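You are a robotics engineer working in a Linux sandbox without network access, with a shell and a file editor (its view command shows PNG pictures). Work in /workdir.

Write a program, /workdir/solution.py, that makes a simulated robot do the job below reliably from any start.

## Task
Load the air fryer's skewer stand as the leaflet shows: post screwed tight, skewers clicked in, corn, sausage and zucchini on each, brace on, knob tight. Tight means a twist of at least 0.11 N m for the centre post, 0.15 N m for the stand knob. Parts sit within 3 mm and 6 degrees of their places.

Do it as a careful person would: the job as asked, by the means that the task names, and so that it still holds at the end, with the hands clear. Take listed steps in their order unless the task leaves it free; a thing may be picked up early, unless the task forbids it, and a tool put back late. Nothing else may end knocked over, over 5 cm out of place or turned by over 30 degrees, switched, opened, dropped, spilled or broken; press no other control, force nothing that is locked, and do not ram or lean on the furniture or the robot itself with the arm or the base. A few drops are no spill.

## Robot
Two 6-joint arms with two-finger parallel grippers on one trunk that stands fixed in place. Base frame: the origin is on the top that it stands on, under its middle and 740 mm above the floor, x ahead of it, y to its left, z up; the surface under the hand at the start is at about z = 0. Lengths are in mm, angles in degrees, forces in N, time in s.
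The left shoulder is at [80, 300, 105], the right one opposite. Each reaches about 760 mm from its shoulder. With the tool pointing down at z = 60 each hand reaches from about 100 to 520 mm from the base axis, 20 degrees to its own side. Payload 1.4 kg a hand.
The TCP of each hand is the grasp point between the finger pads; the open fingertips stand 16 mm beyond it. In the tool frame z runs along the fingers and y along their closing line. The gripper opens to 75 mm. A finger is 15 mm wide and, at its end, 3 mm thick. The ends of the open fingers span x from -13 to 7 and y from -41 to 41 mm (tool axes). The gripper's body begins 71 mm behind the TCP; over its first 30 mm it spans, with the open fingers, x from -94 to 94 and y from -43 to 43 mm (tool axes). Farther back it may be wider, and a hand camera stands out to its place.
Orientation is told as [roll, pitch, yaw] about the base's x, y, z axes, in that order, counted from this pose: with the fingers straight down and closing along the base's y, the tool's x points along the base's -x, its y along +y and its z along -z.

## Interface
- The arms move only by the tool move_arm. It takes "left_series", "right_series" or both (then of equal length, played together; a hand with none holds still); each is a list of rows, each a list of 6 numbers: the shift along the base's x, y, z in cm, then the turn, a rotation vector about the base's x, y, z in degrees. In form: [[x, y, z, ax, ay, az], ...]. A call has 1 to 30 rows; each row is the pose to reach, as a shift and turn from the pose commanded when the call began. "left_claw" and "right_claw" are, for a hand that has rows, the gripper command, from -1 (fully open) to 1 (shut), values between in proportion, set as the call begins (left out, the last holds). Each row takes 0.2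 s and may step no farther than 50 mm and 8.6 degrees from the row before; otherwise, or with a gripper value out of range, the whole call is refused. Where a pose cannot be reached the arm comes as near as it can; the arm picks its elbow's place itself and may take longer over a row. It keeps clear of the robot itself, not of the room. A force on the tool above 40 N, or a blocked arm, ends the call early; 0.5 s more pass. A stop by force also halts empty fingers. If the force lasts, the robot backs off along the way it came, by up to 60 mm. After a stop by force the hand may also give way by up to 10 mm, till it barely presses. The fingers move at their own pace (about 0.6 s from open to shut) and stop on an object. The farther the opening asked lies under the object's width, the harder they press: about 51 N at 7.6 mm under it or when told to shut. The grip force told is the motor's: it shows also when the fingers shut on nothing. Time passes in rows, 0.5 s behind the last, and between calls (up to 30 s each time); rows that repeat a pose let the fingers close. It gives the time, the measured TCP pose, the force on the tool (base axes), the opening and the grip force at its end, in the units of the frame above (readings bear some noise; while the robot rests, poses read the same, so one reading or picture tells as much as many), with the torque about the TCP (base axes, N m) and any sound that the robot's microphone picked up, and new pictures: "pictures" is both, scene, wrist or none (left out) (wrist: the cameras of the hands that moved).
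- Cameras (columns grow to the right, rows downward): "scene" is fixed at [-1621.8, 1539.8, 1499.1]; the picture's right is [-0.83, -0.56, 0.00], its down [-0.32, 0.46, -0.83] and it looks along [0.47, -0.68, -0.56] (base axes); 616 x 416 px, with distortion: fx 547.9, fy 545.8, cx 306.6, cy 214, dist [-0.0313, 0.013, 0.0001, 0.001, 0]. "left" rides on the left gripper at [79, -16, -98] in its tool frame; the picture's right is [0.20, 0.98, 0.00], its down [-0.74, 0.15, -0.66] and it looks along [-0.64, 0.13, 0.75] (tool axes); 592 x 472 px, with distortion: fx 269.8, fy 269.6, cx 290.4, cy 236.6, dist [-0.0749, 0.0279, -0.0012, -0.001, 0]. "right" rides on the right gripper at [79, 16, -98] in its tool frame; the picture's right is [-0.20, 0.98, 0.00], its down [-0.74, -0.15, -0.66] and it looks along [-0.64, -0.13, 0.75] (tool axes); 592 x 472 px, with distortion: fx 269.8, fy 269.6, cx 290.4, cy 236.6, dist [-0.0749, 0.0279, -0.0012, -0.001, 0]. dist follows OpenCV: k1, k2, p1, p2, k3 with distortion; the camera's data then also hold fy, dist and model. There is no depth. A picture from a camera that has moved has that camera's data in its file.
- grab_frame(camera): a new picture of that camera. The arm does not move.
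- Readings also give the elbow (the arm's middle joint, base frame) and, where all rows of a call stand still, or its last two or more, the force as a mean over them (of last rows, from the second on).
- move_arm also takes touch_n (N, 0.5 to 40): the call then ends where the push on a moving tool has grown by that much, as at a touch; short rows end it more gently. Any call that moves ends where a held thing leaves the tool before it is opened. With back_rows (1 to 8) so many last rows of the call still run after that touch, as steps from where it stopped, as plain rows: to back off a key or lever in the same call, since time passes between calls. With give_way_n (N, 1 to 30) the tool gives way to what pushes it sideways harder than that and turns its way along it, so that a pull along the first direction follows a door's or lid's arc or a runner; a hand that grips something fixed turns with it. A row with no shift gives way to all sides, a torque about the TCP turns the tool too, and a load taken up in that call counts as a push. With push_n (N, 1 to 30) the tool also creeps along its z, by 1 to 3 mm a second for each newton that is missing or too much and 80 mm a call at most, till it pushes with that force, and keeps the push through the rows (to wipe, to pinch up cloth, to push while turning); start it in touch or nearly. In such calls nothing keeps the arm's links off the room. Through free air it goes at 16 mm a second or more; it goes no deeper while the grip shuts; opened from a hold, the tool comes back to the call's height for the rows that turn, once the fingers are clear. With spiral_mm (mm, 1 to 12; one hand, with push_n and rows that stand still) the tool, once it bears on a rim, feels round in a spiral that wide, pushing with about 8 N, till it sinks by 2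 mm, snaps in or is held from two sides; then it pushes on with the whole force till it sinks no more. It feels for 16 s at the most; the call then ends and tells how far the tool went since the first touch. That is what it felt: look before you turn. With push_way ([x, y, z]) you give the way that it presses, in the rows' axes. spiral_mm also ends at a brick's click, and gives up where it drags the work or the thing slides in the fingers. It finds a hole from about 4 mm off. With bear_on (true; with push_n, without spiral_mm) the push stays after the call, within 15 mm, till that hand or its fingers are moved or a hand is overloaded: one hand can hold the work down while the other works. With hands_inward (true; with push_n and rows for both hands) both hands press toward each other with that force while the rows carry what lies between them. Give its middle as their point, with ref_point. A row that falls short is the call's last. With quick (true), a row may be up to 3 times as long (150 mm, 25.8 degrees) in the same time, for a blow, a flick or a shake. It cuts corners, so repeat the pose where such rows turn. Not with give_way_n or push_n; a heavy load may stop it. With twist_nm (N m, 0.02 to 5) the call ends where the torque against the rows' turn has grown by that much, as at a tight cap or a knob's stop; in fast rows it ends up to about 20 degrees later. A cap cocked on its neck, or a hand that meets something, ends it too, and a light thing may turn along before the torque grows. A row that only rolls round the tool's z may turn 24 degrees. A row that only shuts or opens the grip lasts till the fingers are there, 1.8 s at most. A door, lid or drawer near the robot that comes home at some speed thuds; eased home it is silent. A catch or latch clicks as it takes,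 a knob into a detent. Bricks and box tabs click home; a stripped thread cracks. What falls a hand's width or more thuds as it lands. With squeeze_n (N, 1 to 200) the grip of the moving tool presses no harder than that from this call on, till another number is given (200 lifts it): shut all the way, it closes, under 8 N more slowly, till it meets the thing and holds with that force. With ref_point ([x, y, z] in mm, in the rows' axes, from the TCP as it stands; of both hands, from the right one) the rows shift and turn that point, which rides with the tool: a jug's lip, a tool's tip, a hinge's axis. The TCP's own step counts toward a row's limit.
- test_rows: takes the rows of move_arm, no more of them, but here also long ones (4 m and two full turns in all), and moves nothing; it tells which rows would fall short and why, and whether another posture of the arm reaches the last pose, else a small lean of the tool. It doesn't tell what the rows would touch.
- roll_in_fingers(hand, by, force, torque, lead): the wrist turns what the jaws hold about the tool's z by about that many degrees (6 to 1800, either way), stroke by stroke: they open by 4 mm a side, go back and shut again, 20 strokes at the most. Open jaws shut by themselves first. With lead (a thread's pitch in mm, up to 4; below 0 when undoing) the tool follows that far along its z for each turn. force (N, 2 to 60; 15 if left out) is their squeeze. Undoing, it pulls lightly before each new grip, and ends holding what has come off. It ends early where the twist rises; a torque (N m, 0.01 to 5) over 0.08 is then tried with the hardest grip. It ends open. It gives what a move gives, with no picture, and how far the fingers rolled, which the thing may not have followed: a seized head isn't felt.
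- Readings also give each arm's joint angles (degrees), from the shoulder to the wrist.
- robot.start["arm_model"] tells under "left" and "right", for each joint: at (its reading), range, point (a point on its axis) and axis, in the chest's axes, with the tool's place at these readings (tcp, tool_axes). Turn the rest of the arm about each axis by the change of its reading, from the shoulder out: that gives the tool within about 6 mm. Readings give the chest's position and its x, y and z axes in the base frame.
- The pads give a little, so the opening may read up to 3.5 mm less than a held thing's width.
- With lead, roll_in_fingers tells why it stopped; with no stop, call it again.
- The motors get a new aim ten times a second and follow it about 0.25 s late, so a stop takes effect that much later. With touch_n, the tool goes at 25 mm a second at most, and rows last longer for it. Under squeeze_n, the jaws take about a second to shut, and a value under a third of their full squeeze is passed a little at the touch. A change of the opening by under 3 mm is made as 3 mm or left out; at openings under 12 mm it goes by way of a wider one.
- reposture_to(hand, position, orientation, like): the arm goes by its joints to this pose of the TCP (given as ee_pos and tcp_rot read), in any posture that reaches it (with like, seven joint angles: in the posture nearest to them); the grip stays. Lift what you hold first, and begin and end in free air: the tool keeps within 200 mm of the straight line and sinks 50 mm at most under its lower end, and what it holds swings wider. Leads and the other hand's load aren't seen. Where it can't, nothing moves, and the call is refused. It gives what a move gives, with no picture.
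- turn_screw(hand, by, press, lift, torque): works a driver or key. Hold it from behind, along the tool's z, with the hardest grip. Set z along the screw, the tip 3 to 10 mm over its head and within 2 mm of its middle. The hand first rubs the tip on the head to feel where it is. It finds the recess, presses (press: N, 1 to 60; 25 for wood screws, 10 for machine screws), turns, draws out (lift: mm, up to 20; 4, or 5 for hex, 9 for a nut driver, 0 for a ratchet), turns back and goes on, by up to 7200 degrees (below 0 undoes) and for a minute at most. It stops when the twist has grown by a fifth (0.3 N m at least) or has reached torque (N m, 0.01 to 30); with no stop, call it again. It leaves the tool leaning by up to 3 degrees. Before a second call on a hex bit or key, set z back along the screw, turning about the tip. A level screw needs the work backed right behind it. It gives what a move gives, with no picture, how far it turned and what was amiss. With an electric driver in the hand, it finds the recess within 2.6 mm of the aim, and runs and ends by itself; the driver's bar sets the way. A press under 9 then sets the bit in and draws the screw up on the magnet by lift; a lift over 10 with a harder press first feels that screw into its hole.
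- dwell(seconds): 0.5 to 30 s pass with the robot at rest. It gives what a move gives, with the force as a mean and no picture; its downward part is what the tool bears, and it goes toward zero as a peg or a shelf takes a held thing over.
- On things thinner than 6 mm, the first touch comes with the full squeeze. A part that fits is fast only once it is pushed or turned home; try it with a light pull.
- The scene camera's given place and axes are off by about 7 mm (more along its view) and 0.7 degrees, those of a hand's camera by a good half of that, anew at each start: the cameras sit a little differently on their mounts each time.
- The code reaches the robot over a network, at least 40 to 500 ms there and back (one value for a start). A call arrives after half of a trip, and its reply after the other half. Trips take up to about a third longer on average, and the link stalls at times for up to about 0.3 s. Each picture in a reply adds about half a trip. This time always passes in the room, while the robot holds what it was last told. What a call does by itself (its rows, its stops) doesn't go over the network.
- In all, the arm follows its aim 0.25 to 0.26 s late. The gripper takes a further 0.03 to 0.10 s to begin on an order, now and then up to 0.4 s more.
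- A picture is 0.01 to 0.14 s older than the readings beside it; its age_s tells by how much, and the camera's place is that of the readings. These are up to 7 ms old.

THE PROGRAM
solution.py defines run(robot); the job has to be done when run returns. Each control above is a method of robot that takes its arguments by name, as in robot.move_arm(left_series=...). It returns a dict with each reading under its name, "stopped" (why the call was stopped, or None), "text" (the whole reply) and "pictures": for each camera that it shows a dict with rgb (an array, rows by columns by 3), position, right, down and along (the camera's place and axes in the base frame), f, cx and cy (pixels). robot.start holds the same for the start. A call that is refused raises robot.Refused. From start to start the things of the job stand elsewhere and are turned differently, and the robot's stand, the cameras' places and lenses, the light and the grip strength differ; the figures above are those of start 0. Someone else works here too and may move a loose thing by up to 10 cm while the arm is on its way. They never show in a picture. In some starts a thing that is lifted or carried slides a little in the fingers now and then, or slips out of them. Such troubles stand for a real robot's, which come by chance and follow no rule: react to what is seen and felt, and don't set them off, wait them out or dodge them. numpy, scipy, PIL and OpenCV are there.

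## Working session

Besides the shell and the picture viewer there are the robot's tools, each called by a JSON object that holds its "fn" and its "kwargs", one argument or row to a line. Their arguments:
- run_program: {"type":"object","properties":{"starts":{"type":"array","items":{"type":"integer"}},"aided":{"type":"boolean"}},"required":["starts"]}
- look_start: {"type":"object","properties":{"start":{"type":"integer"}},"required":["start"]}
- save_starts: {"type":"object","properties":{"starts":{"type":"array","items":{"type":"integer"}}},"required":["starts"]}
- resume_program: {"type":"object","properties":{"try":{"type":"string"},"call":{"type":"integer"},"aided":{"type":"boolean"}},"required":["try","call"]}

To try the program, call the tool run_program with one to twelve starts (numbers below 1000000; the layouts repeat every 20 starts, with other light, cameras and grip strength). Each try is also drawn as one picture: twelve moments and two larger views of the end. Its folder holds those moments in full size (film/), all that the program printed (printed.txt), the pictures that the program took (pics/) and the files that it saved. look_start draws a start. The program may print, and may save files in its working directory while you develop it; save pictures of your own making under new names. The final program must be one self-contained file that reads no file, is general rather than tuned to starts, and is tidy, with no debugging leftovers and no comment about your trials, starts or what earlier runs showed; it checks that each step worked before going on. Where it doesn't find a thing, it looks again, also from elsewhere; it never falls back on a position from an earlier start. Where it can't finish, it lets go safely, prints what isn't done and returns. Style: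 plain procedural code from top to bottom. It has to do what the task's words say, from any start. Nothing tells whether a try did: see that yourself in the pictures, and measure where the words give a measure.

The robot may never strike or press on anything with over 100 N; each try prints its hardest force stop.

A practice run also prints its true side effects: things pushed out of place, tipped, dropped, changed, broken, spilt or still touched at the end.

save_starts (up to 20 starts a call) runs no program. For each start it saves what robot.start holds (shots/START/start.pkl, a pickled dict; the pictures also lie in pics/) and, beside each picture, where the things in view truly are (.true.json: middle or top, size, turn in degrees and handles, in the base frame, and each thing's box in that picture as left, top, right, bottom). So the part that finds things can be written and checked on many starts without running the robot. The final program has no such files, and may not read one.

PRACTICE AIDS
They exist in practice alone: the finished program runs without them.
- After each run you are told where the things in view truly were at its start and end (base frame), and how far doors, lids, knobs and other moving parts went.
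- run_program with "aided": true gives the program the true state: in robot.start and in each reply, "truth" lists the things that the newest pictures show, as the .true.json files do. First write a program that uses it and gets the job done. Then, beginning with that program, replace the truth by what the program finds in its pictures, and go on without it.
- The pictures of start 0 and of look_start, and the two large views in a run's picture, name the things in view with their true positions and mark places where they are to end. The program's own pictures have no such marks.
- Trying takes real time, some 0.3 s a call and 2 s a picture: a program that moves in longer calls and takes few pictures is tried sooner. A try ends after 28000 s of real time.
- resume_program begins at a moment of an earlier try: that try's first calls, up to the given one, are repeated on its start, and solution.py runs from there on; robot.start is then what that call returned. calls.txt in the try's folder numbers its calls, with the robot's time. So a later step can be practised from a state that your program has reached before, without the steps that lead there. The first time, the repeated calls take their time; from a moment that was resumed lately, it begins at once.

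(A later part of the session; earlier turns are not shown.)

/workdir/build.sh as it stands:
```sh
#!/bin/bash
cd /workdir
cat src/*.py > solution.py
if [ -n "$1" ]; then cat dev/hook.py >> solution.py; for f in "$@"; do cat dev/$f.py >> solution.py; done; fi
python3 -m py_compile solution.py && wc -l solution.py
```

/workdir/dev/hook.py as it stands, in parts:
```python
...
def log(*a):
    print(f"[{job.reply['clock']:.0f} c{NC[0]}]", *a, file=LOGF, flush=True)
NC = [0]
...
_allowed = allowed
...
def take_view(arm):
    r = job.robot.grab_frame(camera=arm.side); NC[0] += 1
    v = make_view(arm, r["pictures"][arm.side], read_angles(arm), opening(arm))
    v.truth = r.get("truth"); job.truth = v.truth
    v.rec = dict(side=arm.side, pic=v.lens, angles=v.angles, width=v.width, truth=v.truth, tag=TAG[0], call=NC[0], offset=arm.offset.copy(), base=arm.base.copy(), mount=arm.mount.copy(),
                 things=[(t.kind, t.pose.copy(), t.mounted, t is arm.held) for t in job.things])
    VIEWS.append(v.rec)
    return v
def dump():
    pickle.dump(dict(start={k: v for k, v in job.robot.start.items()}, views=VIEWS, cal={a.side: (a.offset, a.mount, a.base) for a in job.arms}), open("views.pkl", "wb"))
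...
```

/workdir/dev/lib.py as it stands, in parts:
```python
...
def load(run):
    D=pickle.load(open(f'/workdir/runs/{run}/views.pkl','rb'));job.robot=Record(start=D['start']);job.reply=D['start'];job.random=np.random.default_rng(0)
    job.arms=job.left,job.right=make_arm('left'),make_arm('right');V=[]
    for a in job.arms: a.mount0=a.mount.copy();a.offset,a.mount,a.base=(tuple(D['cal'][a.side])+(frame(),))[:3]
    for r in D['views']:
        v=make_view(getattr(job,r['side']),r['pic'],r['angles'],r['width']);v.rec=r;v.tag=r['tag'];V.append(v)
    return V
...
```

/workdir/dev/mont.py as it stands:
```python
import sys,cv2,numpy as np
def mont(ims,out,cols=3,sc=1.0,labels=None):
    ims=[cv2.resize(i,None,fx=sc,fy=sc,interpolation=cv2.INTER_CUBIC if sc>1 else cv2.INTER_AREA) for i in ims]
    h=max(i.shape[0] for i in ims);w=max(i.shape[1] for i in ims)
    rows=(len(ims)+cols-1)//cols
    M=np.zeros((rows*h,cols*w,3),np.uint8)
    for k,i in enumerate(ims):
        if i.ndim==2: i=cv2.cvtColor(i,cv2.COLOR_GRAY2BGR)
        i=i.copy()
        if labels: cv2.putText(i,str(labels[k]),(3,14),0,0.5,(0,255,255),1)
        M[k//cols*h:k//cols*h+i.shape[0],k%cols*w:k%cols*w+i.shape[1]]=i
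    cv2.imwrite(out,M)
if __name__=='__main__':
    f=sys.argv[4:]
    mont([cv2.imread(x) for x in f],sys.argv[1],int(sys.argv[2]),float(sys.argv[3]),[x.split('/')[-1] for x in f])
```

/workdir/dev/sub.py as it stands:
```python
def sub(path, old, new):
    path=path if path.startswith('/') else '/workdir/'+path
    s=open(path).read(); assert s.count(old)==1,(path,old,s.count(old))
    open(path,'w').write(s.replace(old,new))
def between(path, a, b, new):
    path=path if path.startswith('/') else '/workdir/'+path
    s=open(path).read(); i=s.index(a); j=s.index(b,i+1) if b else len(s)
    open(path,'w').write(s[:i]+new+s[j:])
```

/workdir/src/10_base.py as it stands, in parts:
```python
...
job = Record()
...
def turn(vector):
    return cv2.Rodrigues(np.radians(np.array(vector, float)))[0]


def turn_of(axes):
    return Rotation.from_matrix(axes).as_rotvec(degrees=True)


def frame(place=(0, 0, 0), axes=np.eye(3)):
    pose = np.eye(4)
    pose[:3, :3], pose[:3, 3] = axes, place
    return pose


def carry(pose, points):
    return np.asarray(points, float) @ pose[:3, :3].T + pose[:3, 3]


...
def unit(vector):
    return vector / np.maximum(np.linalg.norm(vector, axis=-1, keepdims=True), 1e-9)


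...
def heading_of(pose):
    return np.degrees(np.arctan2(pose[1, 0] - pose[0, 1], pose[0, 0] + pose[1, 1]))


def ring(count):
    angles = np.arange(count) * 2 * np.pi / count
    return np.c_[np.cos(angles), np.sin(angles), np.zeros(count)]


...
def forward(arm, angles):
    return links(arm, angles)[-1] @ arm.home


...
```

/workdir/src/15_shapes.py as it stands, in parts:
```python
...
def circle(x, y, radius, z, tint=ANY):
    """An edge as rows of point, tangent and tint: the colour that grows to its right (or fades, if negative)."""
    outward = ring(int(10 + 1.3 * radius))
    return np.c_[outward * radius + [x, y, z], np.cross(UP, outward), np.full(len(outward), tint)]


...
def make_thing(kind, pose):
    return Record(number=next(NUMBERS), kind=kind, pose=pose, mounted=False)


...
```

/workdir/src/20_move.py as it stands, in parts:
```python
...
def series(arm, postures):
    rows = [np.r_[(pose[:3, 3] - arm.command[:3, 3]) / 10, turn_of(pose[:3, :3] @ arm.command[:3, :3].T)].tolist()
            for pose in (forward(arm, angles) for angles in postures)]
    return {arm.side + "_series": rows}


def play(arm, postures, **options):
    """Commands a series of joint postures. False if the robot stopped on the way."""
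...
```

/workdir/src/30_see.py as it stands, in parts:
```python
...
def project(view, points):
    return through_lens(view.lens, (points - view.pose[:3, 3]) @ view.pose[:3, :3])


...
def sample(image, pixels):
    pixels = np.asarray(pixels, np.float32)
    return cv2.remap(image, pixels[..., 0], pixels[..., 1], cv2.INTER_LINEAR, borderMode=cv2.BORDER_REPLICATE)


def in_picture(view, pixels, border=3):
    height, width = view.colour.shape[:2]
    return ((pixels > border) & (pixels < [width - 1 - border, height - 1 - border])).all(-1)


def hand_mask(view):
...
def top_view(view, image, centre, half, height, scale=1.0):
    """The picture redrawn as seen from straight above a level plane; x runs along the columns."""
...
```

{"fn": "run_program", "kwargs": {
  "starts": [8,11,12,13,14,15,16,17,18,19],
  "aided": true
}}

```text
start 8: the program ran to its end; ended at 171 s after 114 calls; force stops 0; side effects: none; picture: runs/017_start8/film.png
truly, at the start (base frame, mm): drip dish middle [295.0, -15.0, 9.0], turned -79.0 degrees; corn wheel middle [258.0, -189.0, 19.0], turned -84.0 degrees; corn wheel middle [340.0, -410.0, 9.0], turned 11.0 degrees; corn wheel middle [316.0, -260.0, 19.0], turned 83.0 degrees; sausage piece middle [327.0, -188.0, 19.0], turned 53.0 degrees; sausage piece middle [388.0, -248.0, 19.0], turned 10.0 degrees; zucchini round middle [255.0, -261.0, 19.0], turned -70.0 degrees; zucchini round middle [327.0, -331.0, 19.0], turned 113.0 degrees; zucchini round middle [394.0, -189.0, 19.0], turned 172.0 degrees; three-armed brace middle [262.0, 296.0, 16.0], turned -6.0 degrees; centre post middle [370.0, 159.0, 66.0], turned -90.0 degrees; skewer middle [370.0, 291.0, 61.0], turned -90.0 degrees; skewer middle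 [370.0, 247.0, 61.0], turned -90.0 degrees; skewer middle [370.0, 203.0, 61.0], turned -90.0 degrees; stand knob middle [285.0, 163.0, 19.0], turned 90.0 degrees; vegetable board middle [325.0, -260.0, 5.0], turned -90.0 degrees
truly, at the end (base frame, mm): drip dish middle [295.0, -15.0, 9.0], turned -79.0 degrees; corn wheel middle [258.0, -189.0, 19.0], turned -84.0 degrees; corn wheel middle [340.0, -410.0, 9.0], turned 11.0 degrees; sausage piece middle [388.0, -248.0, 19.0], turned 10.0 degrees; zucchini round middle [327.0, -331.0, 19.0], turned 113.0 degrees; zucchini round middle [394.0, -189.0, 19.0], turned 172.0 degrees; three-armed brace middle [262.0, 296.0, 16.0], turned -6.0 degrees; centre post middle [370.0, 159.0, 66.0], turned -90.0 degrees; skewer middle [370.0, 291.0, 61.0], turned -90.0 degrees; skewer middle [370.0, 247.0, 61.0], turned -90.0 degrees; skewer middle [370.0, 203.0, 61.0], turned -90.0 degrees; stand knob middle [285.0, 163.0, 19.0], turned 90.0 degrees; vegetable board middle [325.0, -260.0, 5.0], turned -90.0 degrees; skewer board middle [320.0, 225.0, 12.0], turned -90.0 degrees

start 11: the program ran to its end; ended at 138 s after 111 calls; force stops 0; side effects: none; picture: runs/017_start11/film.png
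truly, at the start (base frame, mm): drip dish middle [258.0, -12.0, 9.0], turned -93.0 degrees; corn wheel middle [208.0, -189.0, 19.0], turned -84.0 degrees; corn wheel middle [321.0, -305.0, 19.0], turned 138.0 degrees; corn wheel middle [398.0, -292.0, 15.0], turned -90.0 degrees; sausage piece middle [277.0, -188.0, 19.0], turned 53.0 degrees; zucchini round middle [205.0, -261.0, 19.0], turned -70.0 degrees; zucchini round middle [338.0, -417.0, 9.0], turned -174.0 degrees; zucchini round middle [344.0, -149.0, 19.0], turned 10.0 degrees; three-armed brace middle [230.0, 266.0, 16.0], turned -173.0 degrees; centre post middle [320.0, 159.0, 66.0], turned -90.0 degrees; skewer middle [320.0, 291.0, 61.0], turned -90.0 degrees; skewer middle [320.0, 247.0, 61.0], turned -90.0 degrees; skewer middle [320.0, 203.0, 61.0], turned -90.0 degrees; vegetable board middle [275.0, -260.0, 5.0], turned -90.0 degrees; skewer board middle [270.0, 225.0, 12.0], turned -90.0 degrees; skewer stand leaflet middle [515.0, -15.0, 133.0], turned -88.0 degrees
truly, at the end (base frame, mm): drip dish middle [258.0, -12.0, 9.0], turned -93.0 degrees; corn wheel middle [208.0, -189.0, 19.0], turned -84.0 degrees; corn wheel middle [321.0, -305.0, 19.0], turned 138.0 degrees; corn wheel middle [398.0, -292.0, 15.0], turned -90.0 degrees; sausage piece middle [258.0, -394.0, 9.0], turned -124.0 degrees; zucchini round middle [205.0, -261.0, 19.0], turned -70.0 degrees; zucchini round middle [338.0, -417.0, 9.0], turned -174.0 degrees; zucchini round middle [344.0, -149.0, 19.0], turned 10.0 degrees; three-armed brace middle [230.0, 266.0, 16.0], turned -173.0 degrees; centre post middle [320.0, 159.0, 66.0], turned -90.0 degrees; skewer middle [320.0, 291.0, 61.0], turned -90.0 degrees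; skewer middle [320.0, 247.0, 61.0], turned -90.0 degrees; skewer middle [320.0, 203.0, 61.0], turned -90.0 degrees; stand knob middle [235.0, 163.0, 19.0], turned 90.0 degrees; vegetable board middle [275.0, -260.0, 5.0], turned -90.0 degrees; skewer board middle [270.0, 225.0, 12.0], turned -90.0 degrees

start 12: the program ran to its end; ended at 150 s after 104 calls; force stops 0; side effects: none; picture: runs/017_start12/film.png
truly, at the start (base frame, mm): drip dish middle [320.0, 54.0, 9.0], turned -93.0 degrees; corn wheel middle [258.0, -139.0, 19.0], turned -84.0 degrees; corn wheel middle [428.0, -346.0, 14.0], turned 12.0 degrees; corn wheel middle [296.0, -287.0, 19.0], turned -176.0 degrees; sausage piece middle [327.0, -138.0, 19.0], turned 53.0 degrees; sausage piece middle [393.0, -211.0, 19.0], turned -93.0 degrees; zucchini round middle [313.0, -371.0, 9.0], turned 133.0 degrees; zucchini round middle [418.0, -90.0, 17.0], turned -106.0 degrees; three-armed brace middle [274.0, 356.0, 16.0], turned -167.0 degrees; centre post middle [370.0, 209.0, 66.0], turned -90.0 degrees; skewer middle [370.0, 341.0, 61.0], turned -90.0 degrees; skewer middle [370.0, 297.0, 61.0], turned -90.0 degrees; skewer middle [370.0, 253.0, 61.0], turned -90.0 degrees; skewer board middle [320.0, 275.0, 12.0], turned -90.0 degrees; vegetable board middle [325.0, -210.0, 5.0], turned -90.0 degrees; skewer stand leaflet middle [563.0, 111.0, 133.0], turned -88.0 degrees
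truly, at the end (base frame, mm): drip dish middle [320.0, 54.0, 9.0], turned -93.0 degrees; corn wheel middle [258.0, -139.0, 19.0], turned -84.0 degrees; corn wheel middle [428.0, -346.0, 14.0], turned 12.0 degrees; zucchini round middle [313.0, -371.0, 9.0], turned 133.0 degrees; zucchini round middle [418.0, -90.0, 17.0], turned -106.0 degrees; three-armed brace middle [274.0, 356.0, 16.0], turned -167.0 degrees; centre post middle [370.0, 209.0, 66.0], turned -90.0 degrees; skewer middle [370.0, 341.0, 61.0], turned -90.0 degrees; skewer middle [370.0, 297.0, 61.0], turned -90.0 degrees; skewer middle [370.0, 253.0, 61.0], turned -90.0 degrees; stand knob middle [285.0, 213.0, 19.0], turned 90.0 degrees; skewer board middle [320.0, 275.0, 12.0], turned -90.0 degrees; vegetable board middle [325.0, -210.0, 5.0], turned -90.0 degrees

start 13: the program ran to its end; ended at 179 s after 119 calls; force stops 0; side effects: none; picture: runs/017_start13/film.png
truly, at the start (base frame, mm): drip dish middle [311.0, 4.0, 9.0], turned -85.0 degrees; corn wheel middle [258.0, -189.0, 19.0], turned -84.0 degrees; corn wheel middle [323.0, -259.0, 19.0], turned -132.0 degrees; corn wheel middle [406.0, -277.0, 19.0], turned 43.0 degrees; sausage piece middle [327.0, -188.0, 19.0], turned 53.0 degrees; sausage piece middle [325.0, -385.0, 15.0], turned 144.0 degrees; zucchini round middle [255.0, -261.0, 19.0], turned -70.0 degrees; zucchini round middle [422.0, -413.0, 9.0], turned 87.0 degrees; zucchini round middle [406.0, -140.0, 17.0], turned 33.0 degrees; three-armed brace middle [279.0, 332.0, 16.0], turned 7.0 degrees; centre post middle [370.0, 159.0, 66.0], turned -90.0 degrees; skewer middle [370.0, 291.0, 61.0], turned -90.0 degrees; skewer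 middle [370.0, 247.0, 61.0], turned -90.0 degrees; skewer middle [370.0, 203.0, 61.0], turned -90.0 degrees; vegetable board middle [325.0, -260.0, 5.0], turned -90.0 degrees; skewer board middle [320.0, 225.0, 12.0], turned -90.0 degrees
truly, at the end (base frame, mm): drip dish middle [311.0, 4.0, 9.0], turned -85.0 degrees; corn wheel middle [258.0, -189.0, 19.0], turned -84.0 degrees; corn wheel middle [323.0, -259.0, 19.0], turned -132.0 degrees; corn wheel middle [406.0, -277.0, 19.0], turned 43.0 degrees; sausage piece middle [327.0, -188.0, 19.0], turned 53.0 degrees; sausage piece middle [325.0, -385.0, 15.0], turned 144.0 degrees; zucchini round middle [255.0, -261.0, 19.0], turned -70.0 degrees; zucchini round middle [422.0, -413.0, 9.0], turned 87.0 degrees; three-armed brace middle [279.0, 332.0, 16.0], turned 7.0 degrees; centre post middle [370.0, 159.0, 66.0], turned -90.0 degrees; skewer middle [370.0, 291.0, 61.0], turned -90.0 degrees; skewer middle [370.0, 247.0, 61.0], turned -90.0 degrees; skewer middle [370.0, 203.0, 61.0], turned -90.0 degrees; stand knob middle [285.0, 163.0, 19.0], turned 90.0 degrees; vegetable board middle [325.0, -260.0, 5.0], turned -90.0 degrees; skewer board middle [320.0, 225.0, 12.0], turned -90.0 degrees

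start 14: the program ran to its end; ended at 134 s after 91 calls; force stops 0; side effects: none; picture: runs/017_start14/film.png
truly, at the start (base frame, mm): drip dish middle [315.0, 8.0, 9.0], turned -85.0 degrees; corn wheel middle [258.0, -189.0, 19.0], turned -84.0 degrees; corn wheel middle [358.0, -289.0, 19.0], turned 100.0 degrees; corn wheel middle [426.0, -336.0, 19.0], turned -105.0 degrees; sausage piece middle [327.0, -188.0, 19.0], turned 53.0 degrees; sausage piece middle [298.0, -349.0, 19.0], turned 156.0 degrees; zucchini round middle [255.0, -261.0, 19.0], turned -70.0 degrees; zucchini round middle [321.0, -428.0, 9.0], turned -44.0 degrees; zucchini round middle [393.0, -149.0, 19.0], turned -35.0 degrees; three-armed brace middle [293.0, 255.0, 16.0], turned -90.0 degrees; centre post middle [370.0, 159.0, 66.0], turned -90.0 degrees; skewer middle [370.0, 291.0, 61.0], turned -90.0 degrees; skewer middle [370.0, 247.0, 61.0], turned -90.0 degrees; skewer middle [370.0, 203.0, 61.0], turned -90.0 degrees; vegetable board middle [325.0, -260.0, 5.0], turned -90.0 degrees; skewer board middle [320.0, 225.0, 12.0], turned -90.0 degrees
truly, at the end (base frame, mm): drip dish middle [315.0, 8.0, 9.0], turned -85.0 degrees; corn wheel middle [258.0, -189.0, 19.0], turned -84.0 degrees; corn wheel middle [358.0, -289.0, 19.0], turned 100.0 degrees; corn wheel middle [426.0, -336.0, 19.0], turned -105.0 degrees; sausage piece middle [327.0, -188.0, 19.0], turned 53.0 degrees; sausage piece middle [298.0, -349.0, 19.0], turned 156.0 degrees; zucchini round middle [255.0, -261.0, 19.0], turned -70.0 degrees; zucchini round middle [321.0, -428.0, 9.0], turned -44.0 degrees; zucchini round middle [393.0, -149.0, 19.0], turned -35.0 degrees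; three-armed brace middle [293.0, 255.0, 16.0], turned -90.0 degrees; centre post middle [370.0, 159.0, 66.0], turned -90.0 degrees; skewer middle [370.0, 291.0, 61.0], turned -90.0 degrees; skewer middle [370.0, 247.0, 61.0], turned -90.0 degrees; skewer middle [370.0, 203.0, 61.0], turned -90.0 degrees; stand knob middle [285.0, 163.0, 19.0], turned 90.0 degrees; vegetable board middle [325.0, -260.0, 5.0], turned -90.0 degrees

start 15: the program ran to its end; ended at 125 s after 86 calls; force stops 0; side effects: none; picture: runs/017_start15/film.png
truly, at the start (base frame, mm): drip dish middle [256.0, -84.0, 9.0], turned -93.0 degrees; corn wheel middle [208.0, -239.0, 19.0], turned -84.0 degrees; corn wheel middle [315.0, -460.0, 9.0], turned 22.0 degrees; corn wheel middle [283.0, -339.0, 19.0], turned 20.0 degrees; sausage piece middle [165.0, -450.0, 9.0], turned -148.0 degrees; sausage piece middle [277.0, -238.0, 19.0], turned 53.0 degrees; sausage piece middle [364.0, -297.0, 19.0], turned 118.0 degrees; zucchini round middle [205.0, -311.0, 19.0], turned -70.0 degrees; zucchini round middle [391.0, -456.0, 9.0], turned -102.0 degrees; zucchini round middle [337.0, -218.0, 19.0], turned -82.0 degrees; three-armed brace middle [215.0, 311.0, 11.0], turned 18.0 degrees; centre post middle [320.0, 109.0, 66.0], turned -90.0 degrees; skewer middle [320.0, 241.0, 61.0], turned -90.0 degrees; skewer middle [320.0, 197.0, 61.0], turned -90.0 degrees; skewer middle [320.0, 153.0, 61.0], turned -90.0 degrees; stand knob middle [360.0, 112.0, 19.0], turned 179.0 degrees
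truly, at the end (base frame, mm): drip dish middle [256.0, -84.0, 9.0], turned -93.0 degrees; corn wheel middle [208.0, -239.0, 19.0], turned -84.0 degrees; corn wheel middle [315.0, -460.0, 9.0], turned 22.0 degrees; corn wheel middle [283.0, -339.0, 19.0], turned 20.0 degrees; sausage piece middle [165.0, -450.0, 9.0], turned -148.0 degrees; sausage piece middle [277.0, -238.0, 19.0], turned 53.0 degrees; sausage piece middle [364.0, -297.0, 19.0], turned 118.0 degrees; zucchini round middle [205.0, -311.0, 19.0], turned -70.0 degrees; zucchini round middle [391.0, -456.0, 9.0], turned -102.0 degrees; zucchini round middle [337.0, -218.0, 19.0], turned -82.0 degrees; three-armed brace middle [215.0, 311.0, 11.0], turned 18.0 degrees; skewer middle [320.0, 241.0, 61.0], turned -90.0 degrees; stand knob middle [360.0, 112.0, 19.0], turned 179.0 degrees; vegetable board middle [275.0, -310.0, 5.0], turned -90.0 degrees; skewer board middle [270.0, 175.0, 12.0], turned -90.0 degrees

start 16: the program ran to its end; ended at 159 s after 108 calls; force stops 0; side effects: none; picture: runs/017_start16/film.png
truly, at the start (base frame, mm): drip dish middle [275.0, -71.0, 9.0], turned -89.0 degrees; corn wheel middle [217.0, -237.0, 19.0], turned -84.0 degrees; corn wheel middle [283.0, -306.0, 19.0], turned -131.0 degrees; corn wheel middle [369.0, -351.0, 19.0], turned -58.0 degrees; sausage piece middle [304.0, -438.0, 14.0], turned -7.0 degrees; zucchini round middle [215.0, -308.0, 19.0], turned -69.0 degrees; zucchini round middle [287.0, -378.0, 19.0], turned 114.0 degrees; zucchini round middle [366.0, -214.0, 19.0], turned -162.0 degrees; three-armed brace middle [243.0, 205.0, 16.0], turned -90.0 degrees; skewer middle [320.0, 241.0, 61.0], turned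 -90.0 degrees; skewer middle [320.0, 197.0, 61.0], turned -90.0 degrees; skewer middle [320.0, 153.0, 61.0], turned -90.0 degrees; stand knob middle [364.0, 97.0, 19.0], turned 167.0 degrees; vegetable board middle [285.0, -306.0, 5.0], turned -89.0 degrees; skewer board middle [270.0, 175.0, 12.0], turned -90.0 degrees; skewer stand leaflet middle [525.0, -75.0, 133.0], turned -87.0 degrees
truly, at the end (base frame, mm): drip dish middle [275.0, -71.0, 9.0], turned -89.0 degrees; corn wheel middle [217.0, -237.0, 19.0], turned -84.0 degrees; corn wheel middle [283.0, -306.0, 19.0], turned -131.0 degrees; corn wheel middle [369.0, -351.0, 19.0], turned -58.0 degrees; sausage piece middle [304.0, -438.0, 14.0], turned -7.0 degrees; zucchini round middle [215.0, -308.0, 19.0], turned -69.0 degrees; zucchini round middle [287.0, -378.0, 19.0], turned 114.0 degrees; three-armed brace middle [243.0, 205.0, 16.0], turned -90.0 degrees; centre post middle [320.0, 109.0, 66.0], turned -90.0 degrees; skewer middle [320.0, 241.0, 61.0], turned -90.0 degrees; skewer middle [320.0, 197.0, 61.0], turned -90.0 degrees; vegetable board middle [285.0, -306.0, 5.0], turned -89.0 degrees; skewer board middle [270.0, 175.0, 12.0], turned -90.0 degrees

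start 17: the program ran to its end; ended at 141 s after 110 calls; force stops 0; side effects: none; picture: runs/017_start17/film.png
truly, at the start (base frame, mm): drip dish middle [295.0, 81.0, 9.0], turned -97.0 degrees; corn wheel middle [258.0, -89.0, 19.0], turned -84.0 degrees; corn wheel middle [323.0, -159.0, 19.0], turned -132.0 degrees; corn wheel middle [416.0, -224.0, 19.0], turned -139.0 degrees; sausage piece middle [243.0, -325.0, 9.0], turned 91.0 degrees; sausage piece middle [327.0, -88.0, 19.0], turned 53.0 degrees; sausage piece middle [416.0, -320.0, 9.0], turned -59.0 degrees; zucchini round middle [255.0, -161.0, 19.0], turned -70.0 degrees; zucchini round middle [299.0, -328.0, 9.0], turned -84.0 degrees; zucchini round middle [394.0, -89.0, 19.0], turned 172.0 degrees; three-armed brace middle [265.0, 406.0, 16.0], turned 17.0 degrees; centre post middle [370.0, 259.0, 66.0], turned -90.0 degrees; skewer middle [370.0, 391.0, 61.0], turned -90.0 degrees; skewer middle [370.0, 347.0, 61.0], turned -90.0 degrees; skewer middle [370.0, 303.0, 61.0], turned -90.0 degrees; stand knob middle [285.0, 263.0, 19.0], turned 90.0 degrees
truly, at the end (base frame, mm): drip dish middle [295.0, 81.0, 9.0], turned -97.0 degrees; corn wheel middle [258.0, -89.0, 19.0], turned -84.0 degrees; corn wheel middle [323.0, -159.0, 19.0], turned -132.0 degrees; corn wheel middle [416.0, -224.0, 19.0], turned -139.0 degrees; sausage piece middle [243.0, -325.0, 9.0], turned 91.0 degrees; sausage piece middle [327.0, -88.0, 19.0], turned 53.0 degrees; sausage piece middle [416.0, -320.0, 9.0], turned -59.0 degrees; zucchini round middle [255.0, -161.0, 19.0], turned -70.0 degrees; zucchini round middle [299.0, -328.0, 9.0], turned -84.0 degrees; zucchini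 round middle [394.0, -89.0, 19.0], turned 172.0 degrees; three-armed brace middle [265.0, 406.0, 16.0], turned 17.0 degrees; centre post middle [370.0, 259.0, 66.0], turned -90.0 degrees; skewer middle [370.0, 391.0, 61.0], turned -90.0 degrees; skewer middle [370.0, 347.0, 61.0], turned -90.0 degrees; skewer middle [370.0, 303.0, 61.0], turned -90.0 degrees; stand knob middle [285.0, 263.0, 19.0], turned 90.0 degrees

start 18: the program ran to its end; ended at 148 s after 112 calls; force stops 0; side effects: none; picture: runs/017_start18/film.png
truly, at the start (base frame, mm): drip dish middle [265.0, 69.0, 9.0], turned -90.0 degrees; corn wheel middle [208.0, -139.0, 19.0], turned -84.0 degrees; corn wheel middle [212.0, -378.0, 9.0], turned 88.0 degrees; corn wheel middle [357.0, -335.0, 16.0], turned -79.0 degrees; sausage piece middle [277.0, -138.0, 19.0], turned 53.0 degrees; sausage piece middle [286.0, -321.0, 19.0], turned -148.0 degrees; zucchini round middle [122.0, -84.0, 9.0], turned 177.0 degrees; zucchini round middle [254.0, -230.0, 19.0], turned -82.0 degrees; zucchini round middle [360.0, -88.0, 17.0], turned -167.0 degrees; three-armed brace middle [214.0, 384.0, 15.0], turned 145.0 degrees; centre post middle [329.0, 215.0, 66.0], turned -88.0 degrees; skewer middle [324.0, 347.0, 61.0], turned -88.0 degrees; skewer middle [325.0, 303.0, 61.0], turned -88.0 degrees; skewer middle [327.0, 259.0, 61.0], turned -88.0 degrees; stand knob middle [244.0, 216.0, 19.0], turned 92.0 degrees; skewer board middle [276.0, 279.0, 12.0], turned -88.0 degrees
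truly, at the end (base frame, mm): drip dish middle [265.0, 69.0, 9.0], turned -90.0 degrees; corn wheel middle [208.0, -139.0, 19.0], turned -84.0 degrees; corn wheel middle [212.0, -378.0, 9.0], turned 88.0 degrees; corn wheel middle [357.0, -335.0, 16.0], turned -79.0 degrees; sausage piece middle [286.0, -321.0, 19.0], turned -148.0 degrees; zucchini round middle [122.0, -84.0, 9.0], turned 177.0 degrees; zucchini round middle [254.0, -230.0, 19.0], turned -82.0 degrees; zucchini round middle [360.0, -88.0, 17.0], turned -167.0 degrees; three-armed brace middle [214.0, 384.0, 15.0], turned 145.0 degrees; centre post middle [329.0, 215.0, 66.0], turned -88.0 degrees; skewer middle [324.0, 347.0, 61.0], turned -88.0 degrees; skewer middle [325.0, 303.0, 61.0], turned -88.0 degrees; skewer middle [327.0, 259.0, 61.0], turned -88.0 degrees; stand knob middle [244.0, 216.0, 19.0], turned 92.0 degrees; skewer board middle [276.0, 279.0, 12.0], turned -88.0 degrees; vegetable board middle [275.0, -210.0, 5.0], turned -90.0 degrees

start 19: the program ran to its end; ended at 166 s after 96 calls; force stops 0; side effects: none; picture: runs/017_start19/film.png
truly, at the start (base frame, mm): drip dish middle [311.0, -16.0, 9.0], turned -87.0 degrees; corn wheel middle [258.0, -189.0, 19.0], turned -84.0 degrees; corn wheel middle [323.0, -259.0, 19.0], turned -132.0 degrees; corn wheel middle [445.0, -327.0, 16.0], turned 138.0 degrees; sausage piece middle [327.0, -188.0, 19.0], turned 53.0 degrees; sausage piece middle [424.0, -246.0, 19.0], turned -21.0 degrees; zucchini round middle [255.0, -261.0, 19.0], turned -70.0 degrees; zucchini round middle [387.0, -433.0, 9.0], turned 112.0 degrees; zucchini round middle [394.0, -189.0, 19.0], turned 172.0 degrees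; three-armed brace middle [356.0, 382.0, 6.0], turned -92.0 degrees; centre post middle [370.0, 159.0, 66.0], turned -90.0 degrees; skewer middle [370.0, 291.0, 61.0], turned -90.0 degrees; skewer middle [370.0, 247.0, 61.0], turned -90.0 degrees; skewer middle [370.0, 203.0, 61.0], turned -90.0 degrees; stand knob middle [285.0, 163.0, 19.0], turned 90.0 degrees; vegetable board middle [325.0, -260.0, 5.0], turned -90.0 degrees
truly, at the end (base frame, mm): drip dish middle [311.0, -16.0, 9.0], turned -87.0 degrees; corn wheel middle [258.0, -189.0, 19.0], turned -84.0 degrees; corn wheel middle [323.0, -259.0, 19.0], turned -132.0 degrees; corn wheel middle [445.0, -327.0, 16.0], turned 138.0 degrees; sausage piece middle [223.0, -403.0, 9.0], turned -59.0 degrees; sausage piece middle [327.0, -188.0, 19.0], turned 53.0 degrees; sausage piece middle [424.0, -246.0, 19.0], turned -21.0 degrees; zucchini round middle [255.0, -261.0, 19.0], turned -70.0 degrees; zucchini round middle [387.0, -433.0, 9.0], turned 112.0 degrees; zucchini round middle [394.0, -189.0, 19.0], turned 172.0 degrees; three-armed brace middle [356.0, 382.0, 6.0], turned -92.0 degrees; centre post middle [370.0, 159.0, 66.0], turned -90.0 degrees; skewer middle [370.0, 291.0, 61.0], turned -90.0 degrees; skewer middle [370.0, 247.0, 61.0], turned -90.0 degrees; skewer middle [370.0, 203.0, 61.0], turned -90.0 degrees; stand knob middle [285.0, 163.0, 19.0], turned 90.0 degrees
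the left hand cannot draw back
```

```bash
cd /workdir; for r in 016_start0 016_start1 017_start19; do echo $r; tail -6 runs/$r/log.txt | cut -c1-200; done; grep -h "cal " runs/01[67]*/log.txt | awk '{print $(NF-1),$NF}' | sort | uniq -c; grep -c "not allowed" runs/01[67]*/log.txt | tr '\n' ' '; grep -h '!!' runs/01[67]*/log.txt | cut -c1-200
```

```text
016_start0
[77 c52]   not allowed [  54.1     3.11   90.02   84.64  127.58 -109.15]
[80 c56]   not allowed [ 12.71 -43.09 113.11  75.99 118.7  -94.33]
[98 c69]   not allowed [-35. -25.  95.  80.  90.   0.]
[98 c70]   not allowed [-35. -25.  95.  80.  90.   0.]
[98 c71]   not allowed [-35. -25.  95.  80.  90.   0.]
[98 c71] SETBACK the right hand cannot draw back
016_start1
[119 c78]   not allowed [ 5.46 -2.1  75.22 82.35 48.15 85.39]
[119 c79]   not allowed [-11.97  -4.6  107.    71.98  48.79  49.97]
[126 c83]   not allowed [-35. -25.  95.  80.  90.   0.]
[126 c84]   not allowed [-35. -25.  95.  80.  90.   0.]
[126 c85]   not allowed [-35. -25.  95.  80.  90.   0.]
[126 c85] SETBACK the right hand cannot draw back
017_start19
[136 c78]   not allowed [-11.24 -24.39 115.9   68.76  53.93  83.98]
[150 c86]   not allowed [ -13.45  -22.63   96.67   81.8   102.15 -106.84]
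[164 c94]   not allowed [-35. -25.  95.  80.  90.   0.]
[164 c95]   not allowed [-35. -25.  95.  80.  90.   0.]
[164 c96]   not allowed [-35. -25.  95.  80.  90.   0.]
[164 c96] SETBACK the left hand cannot draw back
runs/016_start0/log.txt:16 runs/016_start1/log.txt:30 runs/016_start10/log.txt:16 runs/016_start2/log.txt:26 runs/016_start3/log.txt:17 runs/016_start4/log.txt:12 runs/016_start5/log.txt:25 runs/016_start6/log.txt:33 runs/016_start7/log.txt:32 runs/016_start9/log.txt:26 runs/017_start11/log.txt:31 runs/017_start12/log.txt:26 runs/017_start13/log.txt:39 runs/017_start14/log.txt:12 runs/017_start15/log.txt:9 runs/017_start16/log.txt:27 runs/017_start17/log.txt:28 runs/017_start18/log.txt:32 runs/017_start19/log.txt:18 runs/017_start8/log.txt:33 
```

```bash
cd /workdir && cat > /tmp/ed.py <<'EOF'
import sys; sys.path.insert(0,'/workdir/dev')
from sub import *
between('dev/hook.py','_allowed = allowed','def take_view(arm):','''_allowed = allowed
def allowed(arm, postures):
    real = job.robot; said = []
    class R:
        Refused = real.Refused
        def test_rows(s, **k):
            try: r = real.test_rows(**k)
            except real.Refused as e: said.append(str(e)); raise
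            said.append(r["text"]); return r
    job.robot = R(); NC[0] += 1
    try: r = _allowed(arm, postures)
    finally: job.robot = real
    if not r: log("  not allowed", len(postures), postures[0], postures[-1], said[0][:260])
    return r
''')
EOF
python3 /tmp/ed.py; ./build.sh e7; cat runs/016_start0/calls.txt | sed -n '60,71p'
```

```text
1353 solution.py
60 83.9 s test_rows
61 86.8 s move_arm
62 87.0 s grab_frame
63 87.4 s test_rows
64 94.1 s move_arm
65 94.3 s grab_frame
66 94.7 s test_rows
67 97.8 s move_arm
68 98.0 s grab_frame
69 98.4 s test_rows
70 98.7 s test_rows
71 99.0 s test_rows
```

{"fn": "run_program", "kwargs": {
  "starts": [0],
  "aided": true
}}

```text
start 0: the program ran to its end; ended at 98 s after 70 calls; force stops 0; side effects: none; picture: runs/018_start0/film.png
truly, at the start (base frame, mm): drip dish middle [273.0, 49.0, 9.0], turned -93.0 degrees; corn wheel middle [208.0, -139.0, 19.0], turned -84.0 degrees; corn wheel middle [288.0, -381.0, 9.0], turned -127.0 degrees; corn wheel middle [390.0, -266.0, 18.0], turned -87.0 degrees; sausage piece middle [277.0, -138.0, 19.0], turned 53.0 degrees; sausage piece middle [335.0, -192.0, 19.0], turned 80.0 degrees; zucchini round middle [205.0, -211.0, 19.0], turned -70.0 degrees; zucchini round middle [271.0, -248.0, 19.0], turned -86.0 degrees; zucchini round middle [374.0, -98.0, 19.0], turned 116.0 degrees; three-armed brace middle [243.0, 305.0, 16.0], turned -90.0 degrees; centre post middle [320.0, 209.0, 66.0], turned -90.0 degrees; skewer middle [320.0, 341.0, 61.0], turned -90.0 degrees; skewer middle [320.0, 297.0, 61.0], turned -90.0 degrees; skewer middle [320.0, 253.0, 61.0], turned -90.0 degrees; skewer board middle [270.0, 275.0, 12.0], turned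 -90.0 degrees; vegetable board middle [275.0, -210.0, 5.0], turned -90.0 degrees
truly, at the end (base frame, mm): drip dish middle [273.0, 49.0, 9.0], turned -93.0 degrees; corn wheel middle [208.0, -139.0, 19.0], turned -84.0 degrees; corn wheel middle [288.0, -381.0, 9.0], turned -127.0 degrees; corn wheel middle [390.0, -266.0, 18.0], turned -87.0 degrees; sausage piece middle [146.0, -352.0, 9.0], turned -112.0 degrees; sausage piece middle [277.0, -138.0, 19.0], turned 53.0 degrees; sausage piece middle [335.0, -192.0, 19.0], turned 80.0 degrees; zucchini round middle [205.0, -211.0, 19.0], turned -70.0 degrees; zucchini round middle [271.0, -248.0, 19.0], turned -86.0 degrees; zucchini round middle [374.0, -98.0, 19.0], turned 116.0 degrees; three-armed brace middle [243.0, 305.0, 16.0], turned -90.0 degrees; centre post middle [320.0, 209.0, 66.0], turned -90.0 degrees; skewer middle [320.0, 341.0, 61.0], turned -90.0 degrees; skewer middle [320.0, 297.0, 61.0], turned -90.0 degrees; skewer middle [320.0, 253.0, 61.0], turned -90.0 degrees; stand knob middle [235.0, 213.0, 19.0], turned 90.0 degrees
the right hand cannot draw back
```

```bash
cd /workdir && cut -c1-380 runs/018_start0/log.txt
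```

```text
[13 c8]   not allowed 38 [22.01  2.94 83.76 75.25 62.51 90.4 ] [ 68.73 -22.38  94.43  66.   109.49 -92.2 ] left hand would fall short: row 15, 16, 17, 18, 19 (row 15: joint 6 at its end (1 is at the shoulder); short by 5.0 mm and 158.0 degrees; another posture of the arm reaches the last pose)
[13 c9]   not allowed 36 [21.31  2.34 84.51 75.54 61.92 89.24] [  37.34  -40.04  119.38   77.8    82.07 -106.88] left hand would fall short: row 15, 16, 17, 18 (row 15: joint 4, 6 at its end (1 is at the shoulder); short by 2.0 mm and 119.0 degrees; another posture of the arm reaches the last pose)
[13 c10]   not allowed 40 [21.31  2.85 83.87 75.71 62.2  89.67] [  39.02  -24.7    98.04   84.76   95.26 -111.65] left hand would fall short: row 16, 17, 18, 19, 20 (row 16: joint 4 at its end (1 is at the shoulder); short by 7.0 mm and 318.0 degrees; another posture of the arm reaches the last pose)
[18 c14]   not allowed 45 [-16.32 -31.08 115.97  75.91  53.57  73.51] [ 68.73 -22.38  94.43  66.   109.49 -92.2 ] left hand would fall short: row 17, 18, 19, 20, 21, 22, 23 (row 17: joint 6 at its end (1 is at the shoulder); short by 9.0 mm and 163.0 degrees; another posture of the arm reaches the last pose)
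[18 c15]   not allowed 38 [-16.69 -31.1  115.95  76.38  53.47  72.09] [  39.02  -24.7    98.04   84.76   95.26 -111.65] left hand would fall short: row 14, 15, 16, 17, 18, 19 (row 14: joint 6 at its end (1 is at the shoulder); short by 5.0 mm and 133.0 degrees; another posture of the arm reaches the last pose)
[18 c16]   not allowed 45 [-18.29 -28.86 108.08  82.11  52.28  77.34] [  37.34  -40.04  119.38   77.8    82.07 -106.88] left hand would fall short: row 17, 18, 19, 20, 21, 22, 23 (row 17: joint 4, 6 at its end (1 is at the shoulder); short by 3.0 mm and 130.0 degrees; another posture of the arm reaches the last pose)
[18 c17]   not allowed 35 [-16.23 -30.88 115.44  76.18  54.    73.1 ] [ 50.95 -17.76  81.92  77.49 110.3  -65.69] left hand would fall short: row 16, 17, 18 (row 16: joint 4 at its end (1 is at the shoulder); short by 16.0 mm and 259.0 degrees; another posture of the arm reaches the last pose)
[35 c25]   not allowed 28 [  38.89  -24.94   98.43   83.73   94.67 -104.84] [ 35.78 -30.95 108.57  56.99  79.17  72.38] left hand would fall short: row 27, 28 (row 27: joint 6 at its end (1 is at the shoulder); short by 3.0 mm and 134.0 degrees; another posture of the arm reaches the last pose)
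[58 c40]   not allowed 32 [37.16 17.89 42.15 83.54 72.29 70.29] [  68.13  -43.59  107.92   66.09  133.23 -109.97] right hand would fall short: row 14, 15, 16 (row 14: joint 4 at its end (1 is at the shoulder); short by 9.0 mm and 303.0 degrees; another posture of the arm reaches the last pose)
[58 c41]   not allowed 33 [36.83 18.06 42.07 83.63 70.87 71.01] [ 59.1  -41.25 108.58  68.07  90.41 -95.75] right hand would fall short: row 16, 17 (row 16: joint 6 at its end (1 is at the shoulder); short by 2.0 mm and 115.0 degrees; another posture of the arm reaches the last pose)
[63 c45]   not allowed 38 [ 64.08 -39.76  95.02  75.7  102.21 111.64] [  36.77  -13.53   78.32   84.26   75.41 -106.65] right hand would fall short: row 16, 17, 18, 19 (row 16: joint 6 at its end (1 is at the shoulder); short by 6.0 mm and 136.0 degrees; another posture of the arm reaches the last pose)
[79 c55]   not allowed 34 [ -2.64 -12.   104.85  76.54  67.43  80.33] [ 12.71 -43.09 113.11  75.99 118.7  -94.33] right hand would fall short: row 16 (row 16: joint 4 at its end (1 is at the shoulder); short by 13.0 mm and 310.0 degrees; another posture of the arm reaches the last pose)
[97 c68]   not allowed 36 [  51.52    2.3    90.16   84.51  126.49 -105.99] [-35. -25.  95.  80.  90.   0.] right hand would fall short: row 16 (row 16: joint 6 at its end (1 is at the shoulder); short by 7.0 mm and 229.0 degrees; another posture of the arm reaches the last pose)
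[97 c69]   not allowed 36 [  51.52    2.3    90.16   84.51  126.49 -105.99] [-35. -25.  95.  80.  90.   0.] right hand would fall short: row 16 (row 16: joint 6 at its end (1 is at the shoulder); short by 7.0 mm and 229.0 degrees; another posture of the arm reaches the last pose)
[97 c70]   not allowed 36 [  51.52    2.3    90.16   84.51  126.49 -105.99] [-35. -25.  95.  80.  90.   0.] right hand would fall short: row 16 (row 16: joint 6 at its end (1 is at the shoulder); short by 7.0 mm and 229.0 degrees; another posture of the arm reaches the last pose)
[97 c70] SETBACK the right hand cannot draw back
```

```bash
cd /workdir && cat > /tmp/ed.py <<'EOF'
import sys; sys.path.insert(0,'/workdir/dev')
from sub import *
between('src/20_move.py','def series(arm, postures):','def play(','''def series(arm, postures):
    """The rows for some postures, with turns that run on past half a turn."""
    rows = [np.zeros(6)]
    for angles in postures:
        pose = forward(arm, angles)
        vector = turn_of(pose[:3, :3] @ arm.command[:3, :3].T)
        if np.linalg.norm(vector - rows[-1][3:]) > 180:
            vector -= 360 * unit(vector)
        rows.append(np.r_[(pose[:3, 3] - arm.command[:3, 3]) / 10, vector])
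    return {arm.side + "_series": np.array(rows[1:]).tolist()}


''')
EOF
python3 /tmp/ed.py; cat >> dev/lib.py <<'EOF'
KIND = {"drip dish": "dish", "centre post": "post", "skewer": "skewer", "corn wheel": "corn", "sausage piece": "sausage", "zucchini round": "zucchini", "three-armed brace": "brace", "stand knob": "knob","vegetable board":"vegetable board","skewer board":"skewer board","skewer stand leaflet":"leaflet"}
RUNS={int(d.split('start')[1]):os.path.basename(d) for d in glob.glob('/workdir/runs/01[67]_start*')}
def truths(V):
    """true things (kind, centre in my frame, tilt, yaw)"""
    L=[]
    for T in [job.robot.start['truth']]+[v.rec['truth'] for v in V]:
        for t in T or []:
            if t['name'] in KIND and not any(o['name']==t['name'] and np.linalg.norm(np.array(o['centre'])-t['centre'])<15 for o in L): L.append(t)
    d=[t for t in L if t['name']=='drip dish'][0]
    dish=[p for k,p,m,h in V[-1].rec['things'] if k=='dish'][0]
    C=frame([0,0,0],turn([0,0,(heading_of(dish)-d['yaw']-90+60)%120-60]));C[:2,3]=dish[:2,3]-(C[:3,:3]@d['centre'])[:2]
    job.dish=make_thing('dish',dish);job.things=[job.dish]
    return [Record(kind=KIND[t['name']],centre=carry(C,t['centre']),tilt=t['tilt'],yaw=t['yaw']+90+heading_of(C),low=t['foot_top_z'][0]) for t in L]
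EOF
cat > dev/v1.py <<'EOF'
exec(open('/workdir/dev/lib.py').read())
tiles=[]
for s in (0,1,3,5,6,13,15,18):
    V=load(RUNS[s]);T=truths(V);S=[v for v in V if v.tag=='scan']
    acc=[];
    for v in S:
        top,seen,pts=top_view(v,v.colour,[290,-20],560,20,2.0)
        w=seen*np.clip((v.pose[2,3]-20)/np.linalg.norm(pts-v.pose[:3,3],axis=2),0,1)**4
        acc.append((top*w[...,None],w))
    im=sum(a for a,w in acc)/(sum(w for a,w in acc)[...,None]+1e-6)
    im=(255*(im[:,:,::-1]/255)**.7).astype('uint8')[:,150:430].copy()
    tiles.append(np.rot90(im[::-1],1)[:, ::-1][:, ::-1])
cv2.imwrite('/tmp/a.jpg',np.vstack([np.hstack(tiles[i:i+2]) for i in range(0,8,2)]))
EOF
python3 dev/v1.py
```

```text
(no output)
```

View /tmp/a.jpg

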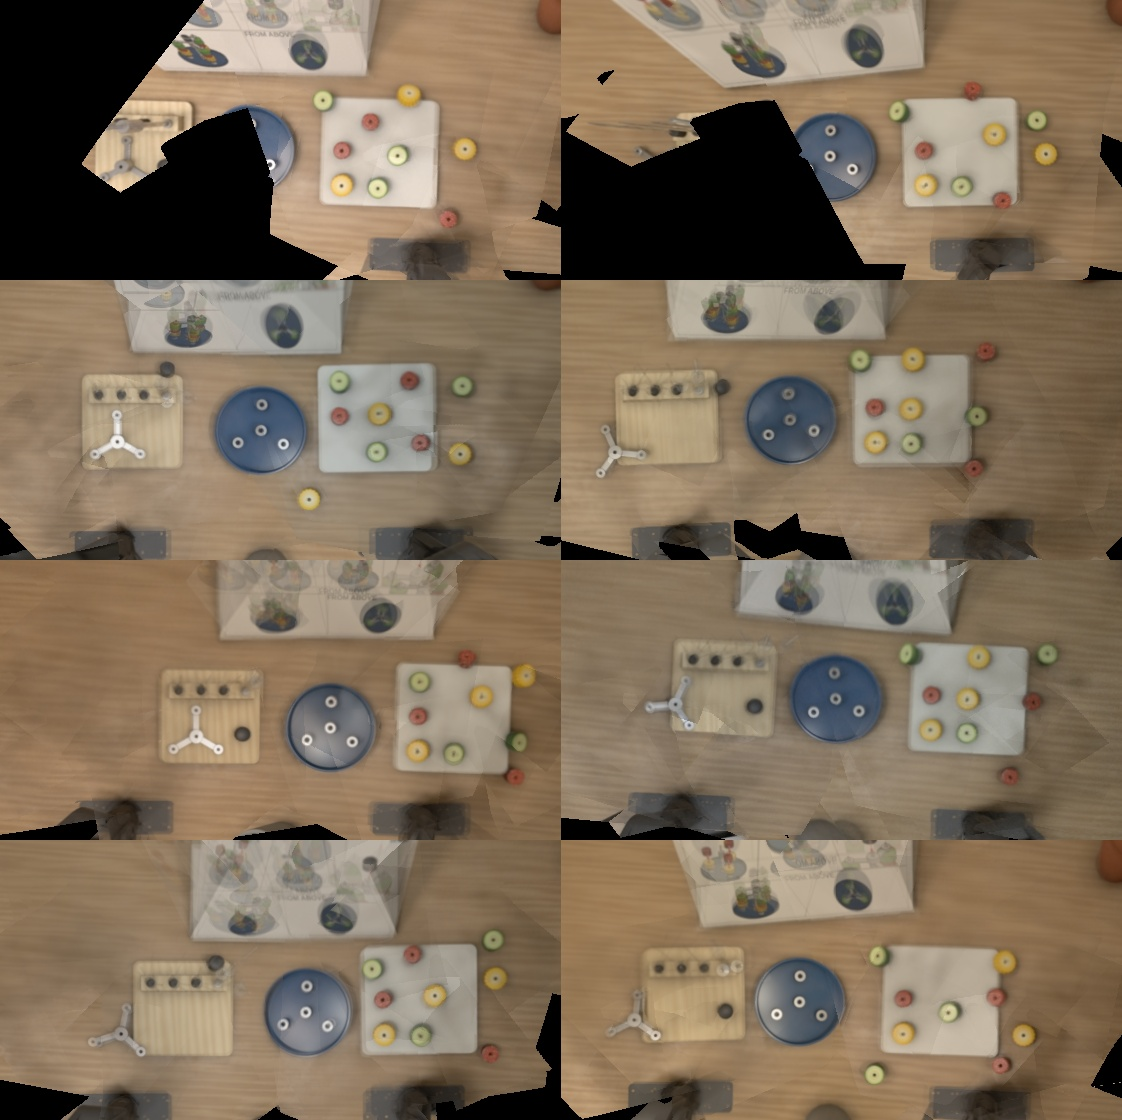

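```bash
cd /workdir && cat > dev/v2.py <<'EOF'
exec(open('/workdir/dev/lib.py').read())
F={}
for s in range(20):
    V=load(RUNS[s]);T=truths(V);S=[v for v in V if v.tag=='scan']
    for v in S:
        lg=np.log(v.colour+6)
        top,seen,pts=top_view(v,lg,[290,v.arm.sign*300],260,0,6.0)
        m=seen&(pts[...,0]>130)&(pts[...,0]<430)&(np.hypot(*(pts[...,:2]-job.dish.pose[:2,3]).T).T>100)
        for t in T:
            if 'board' in t.kind: m&=np.abs(pts[...,:2]-t.centre[:2]).max(-1)>125
        ref=np.median(top[m],0) if m.sum()>50 else None
        if ref is None: continue
        F.setdefault('table',[]).append(np.r_[ref.mean(),ref[0]-ref[1],ref[1]-ref[2]])
        for t in T:
            r,z={'corn':(13,9),'sausage':(10,9),'zucchini':(11,9),'knob':(8,9),'skewer':(5,-26),'vegetable board':(100,5),'skewer board':(80,-2),'post':(7,29),'brace':(5,5)}.get(t.kind,(0,0))
            if not r: continue
            c=t.centre+[0,0,z]
            if t.kind=='brace': c=c-turn([0,0,t.yaw])@[13,0,0];r=9
            px=project(v,c+ring(16)*r)
            if not(in_picture(v,px).all() and (sample(hand_mask(v),px[None])<.5).all()): continue
            d=np.median(sample(lg,px[None])[0],0)-ref
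            F.setdefault(t.kind,[]).append(np.r_[d.mean(),d[0]-d[1],d[1]-d[2]])
for k,f in F.items():
    f=np.array(f);print(f'{k:16}',len(f),*[np.percentile(f[:,i],[1,10,50,90,99]) for i in range(3)])
pickle.dump(F,open('/tmp/F.pkl','wb'))
im=np.full((800,1400,3),255,'uint8');cols={'corn':(0,200,255),'sausage':(0,0,220),'zucchini':(0,180,0),'knob':(0,0,0),'skewer':(90,90,90),'vegetable board':(255,200,200),'skewer board':(100,160,200),'post':(255,0,255),'brace':(255,0,0)}
for k,c in cols.items():
    for L,u,w in F[k]:
        cv2.circle(im,(int(300+u*400),int(500-w*400)),2,c,-1);cv2.circle(im,(int(1100+L*250),int(500-w*400)),2,c,-1)
cv2.drawMarker(im,(300,500),(0,0,0));cv2.drawMarker(im,(1100,500),(0,0,0))
cv2.imwrite('/tmp/a.png',im)
EOF
python3 dev/v2.py
```

```text
table            228 [4.15 4.32 4.52 4.7  4.82] [0.16 0.19 0.25 0.3  0.44] [0.25 0.29 0.36 0.42 0.45]
corn             241 [-0.3  -0.02  0.29  0.59  0.75] [-0.15 -0.09 -0.04  0.    0.03] [0.01 0.14 0.44 0.63 0.91]
sausage          238 [-0.89 -0.58 -0.25  0.1   0.39] [0.14 0.31 0.51 0.62 0.65] [-0.29 -0.2  -0.07  0.01  0.09]
zucchini         219 [-0.24  0.16  0.44  0.65  0.86] [-0.37 -0.26 -0.24 -0.21 -0.17] [-0.14 -0.01  0.09  0.16  0.23]
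brace            63 [-0.42 -0.06  0.42  0.94  1.04] [-0.26 -0.24 -0.18 -0.13 -0.05] [-0.36 -0.32 -0.26 -0.16 -0.11]
post             70 [-0.53 -0.2   0.03  0.45  0.65] [-0.23 -0.2  -0.17 -0.11 -0.02] [-0.3  -0.28 -0.23 -0.14  0.02]
skewer           267 [-1.12 -0.93 -0.52 -0.08  0.3 ] [-0.2  -0.19 -0.1  -0.07 -0.05] [-0.28 -0.24 -0.1  -0.02  0.03]
vegetable board  4 [0.47 0.5  0.63 0.69 0.69] [-0.22 -0.22 -0.21 -0.2  -0.2 ] [-0.3  -0.29 -0.25 -0.22 -0.21]
skewer board     16 [0.08 0.12 0.28 0.39 0.4 ] [-0.1  -0.1  -0.08 -0.06 -0.05] [-0.06 -0.05 -0.03  0.    0.01]
knob             71 [-1.05 -0.93 -0.73 -0.46 -0.07] [-0.23 -0.21 -0.18 -0.1  -0.  ] [-0.31 -0.3  -0.26 -0.1   0.02]
```

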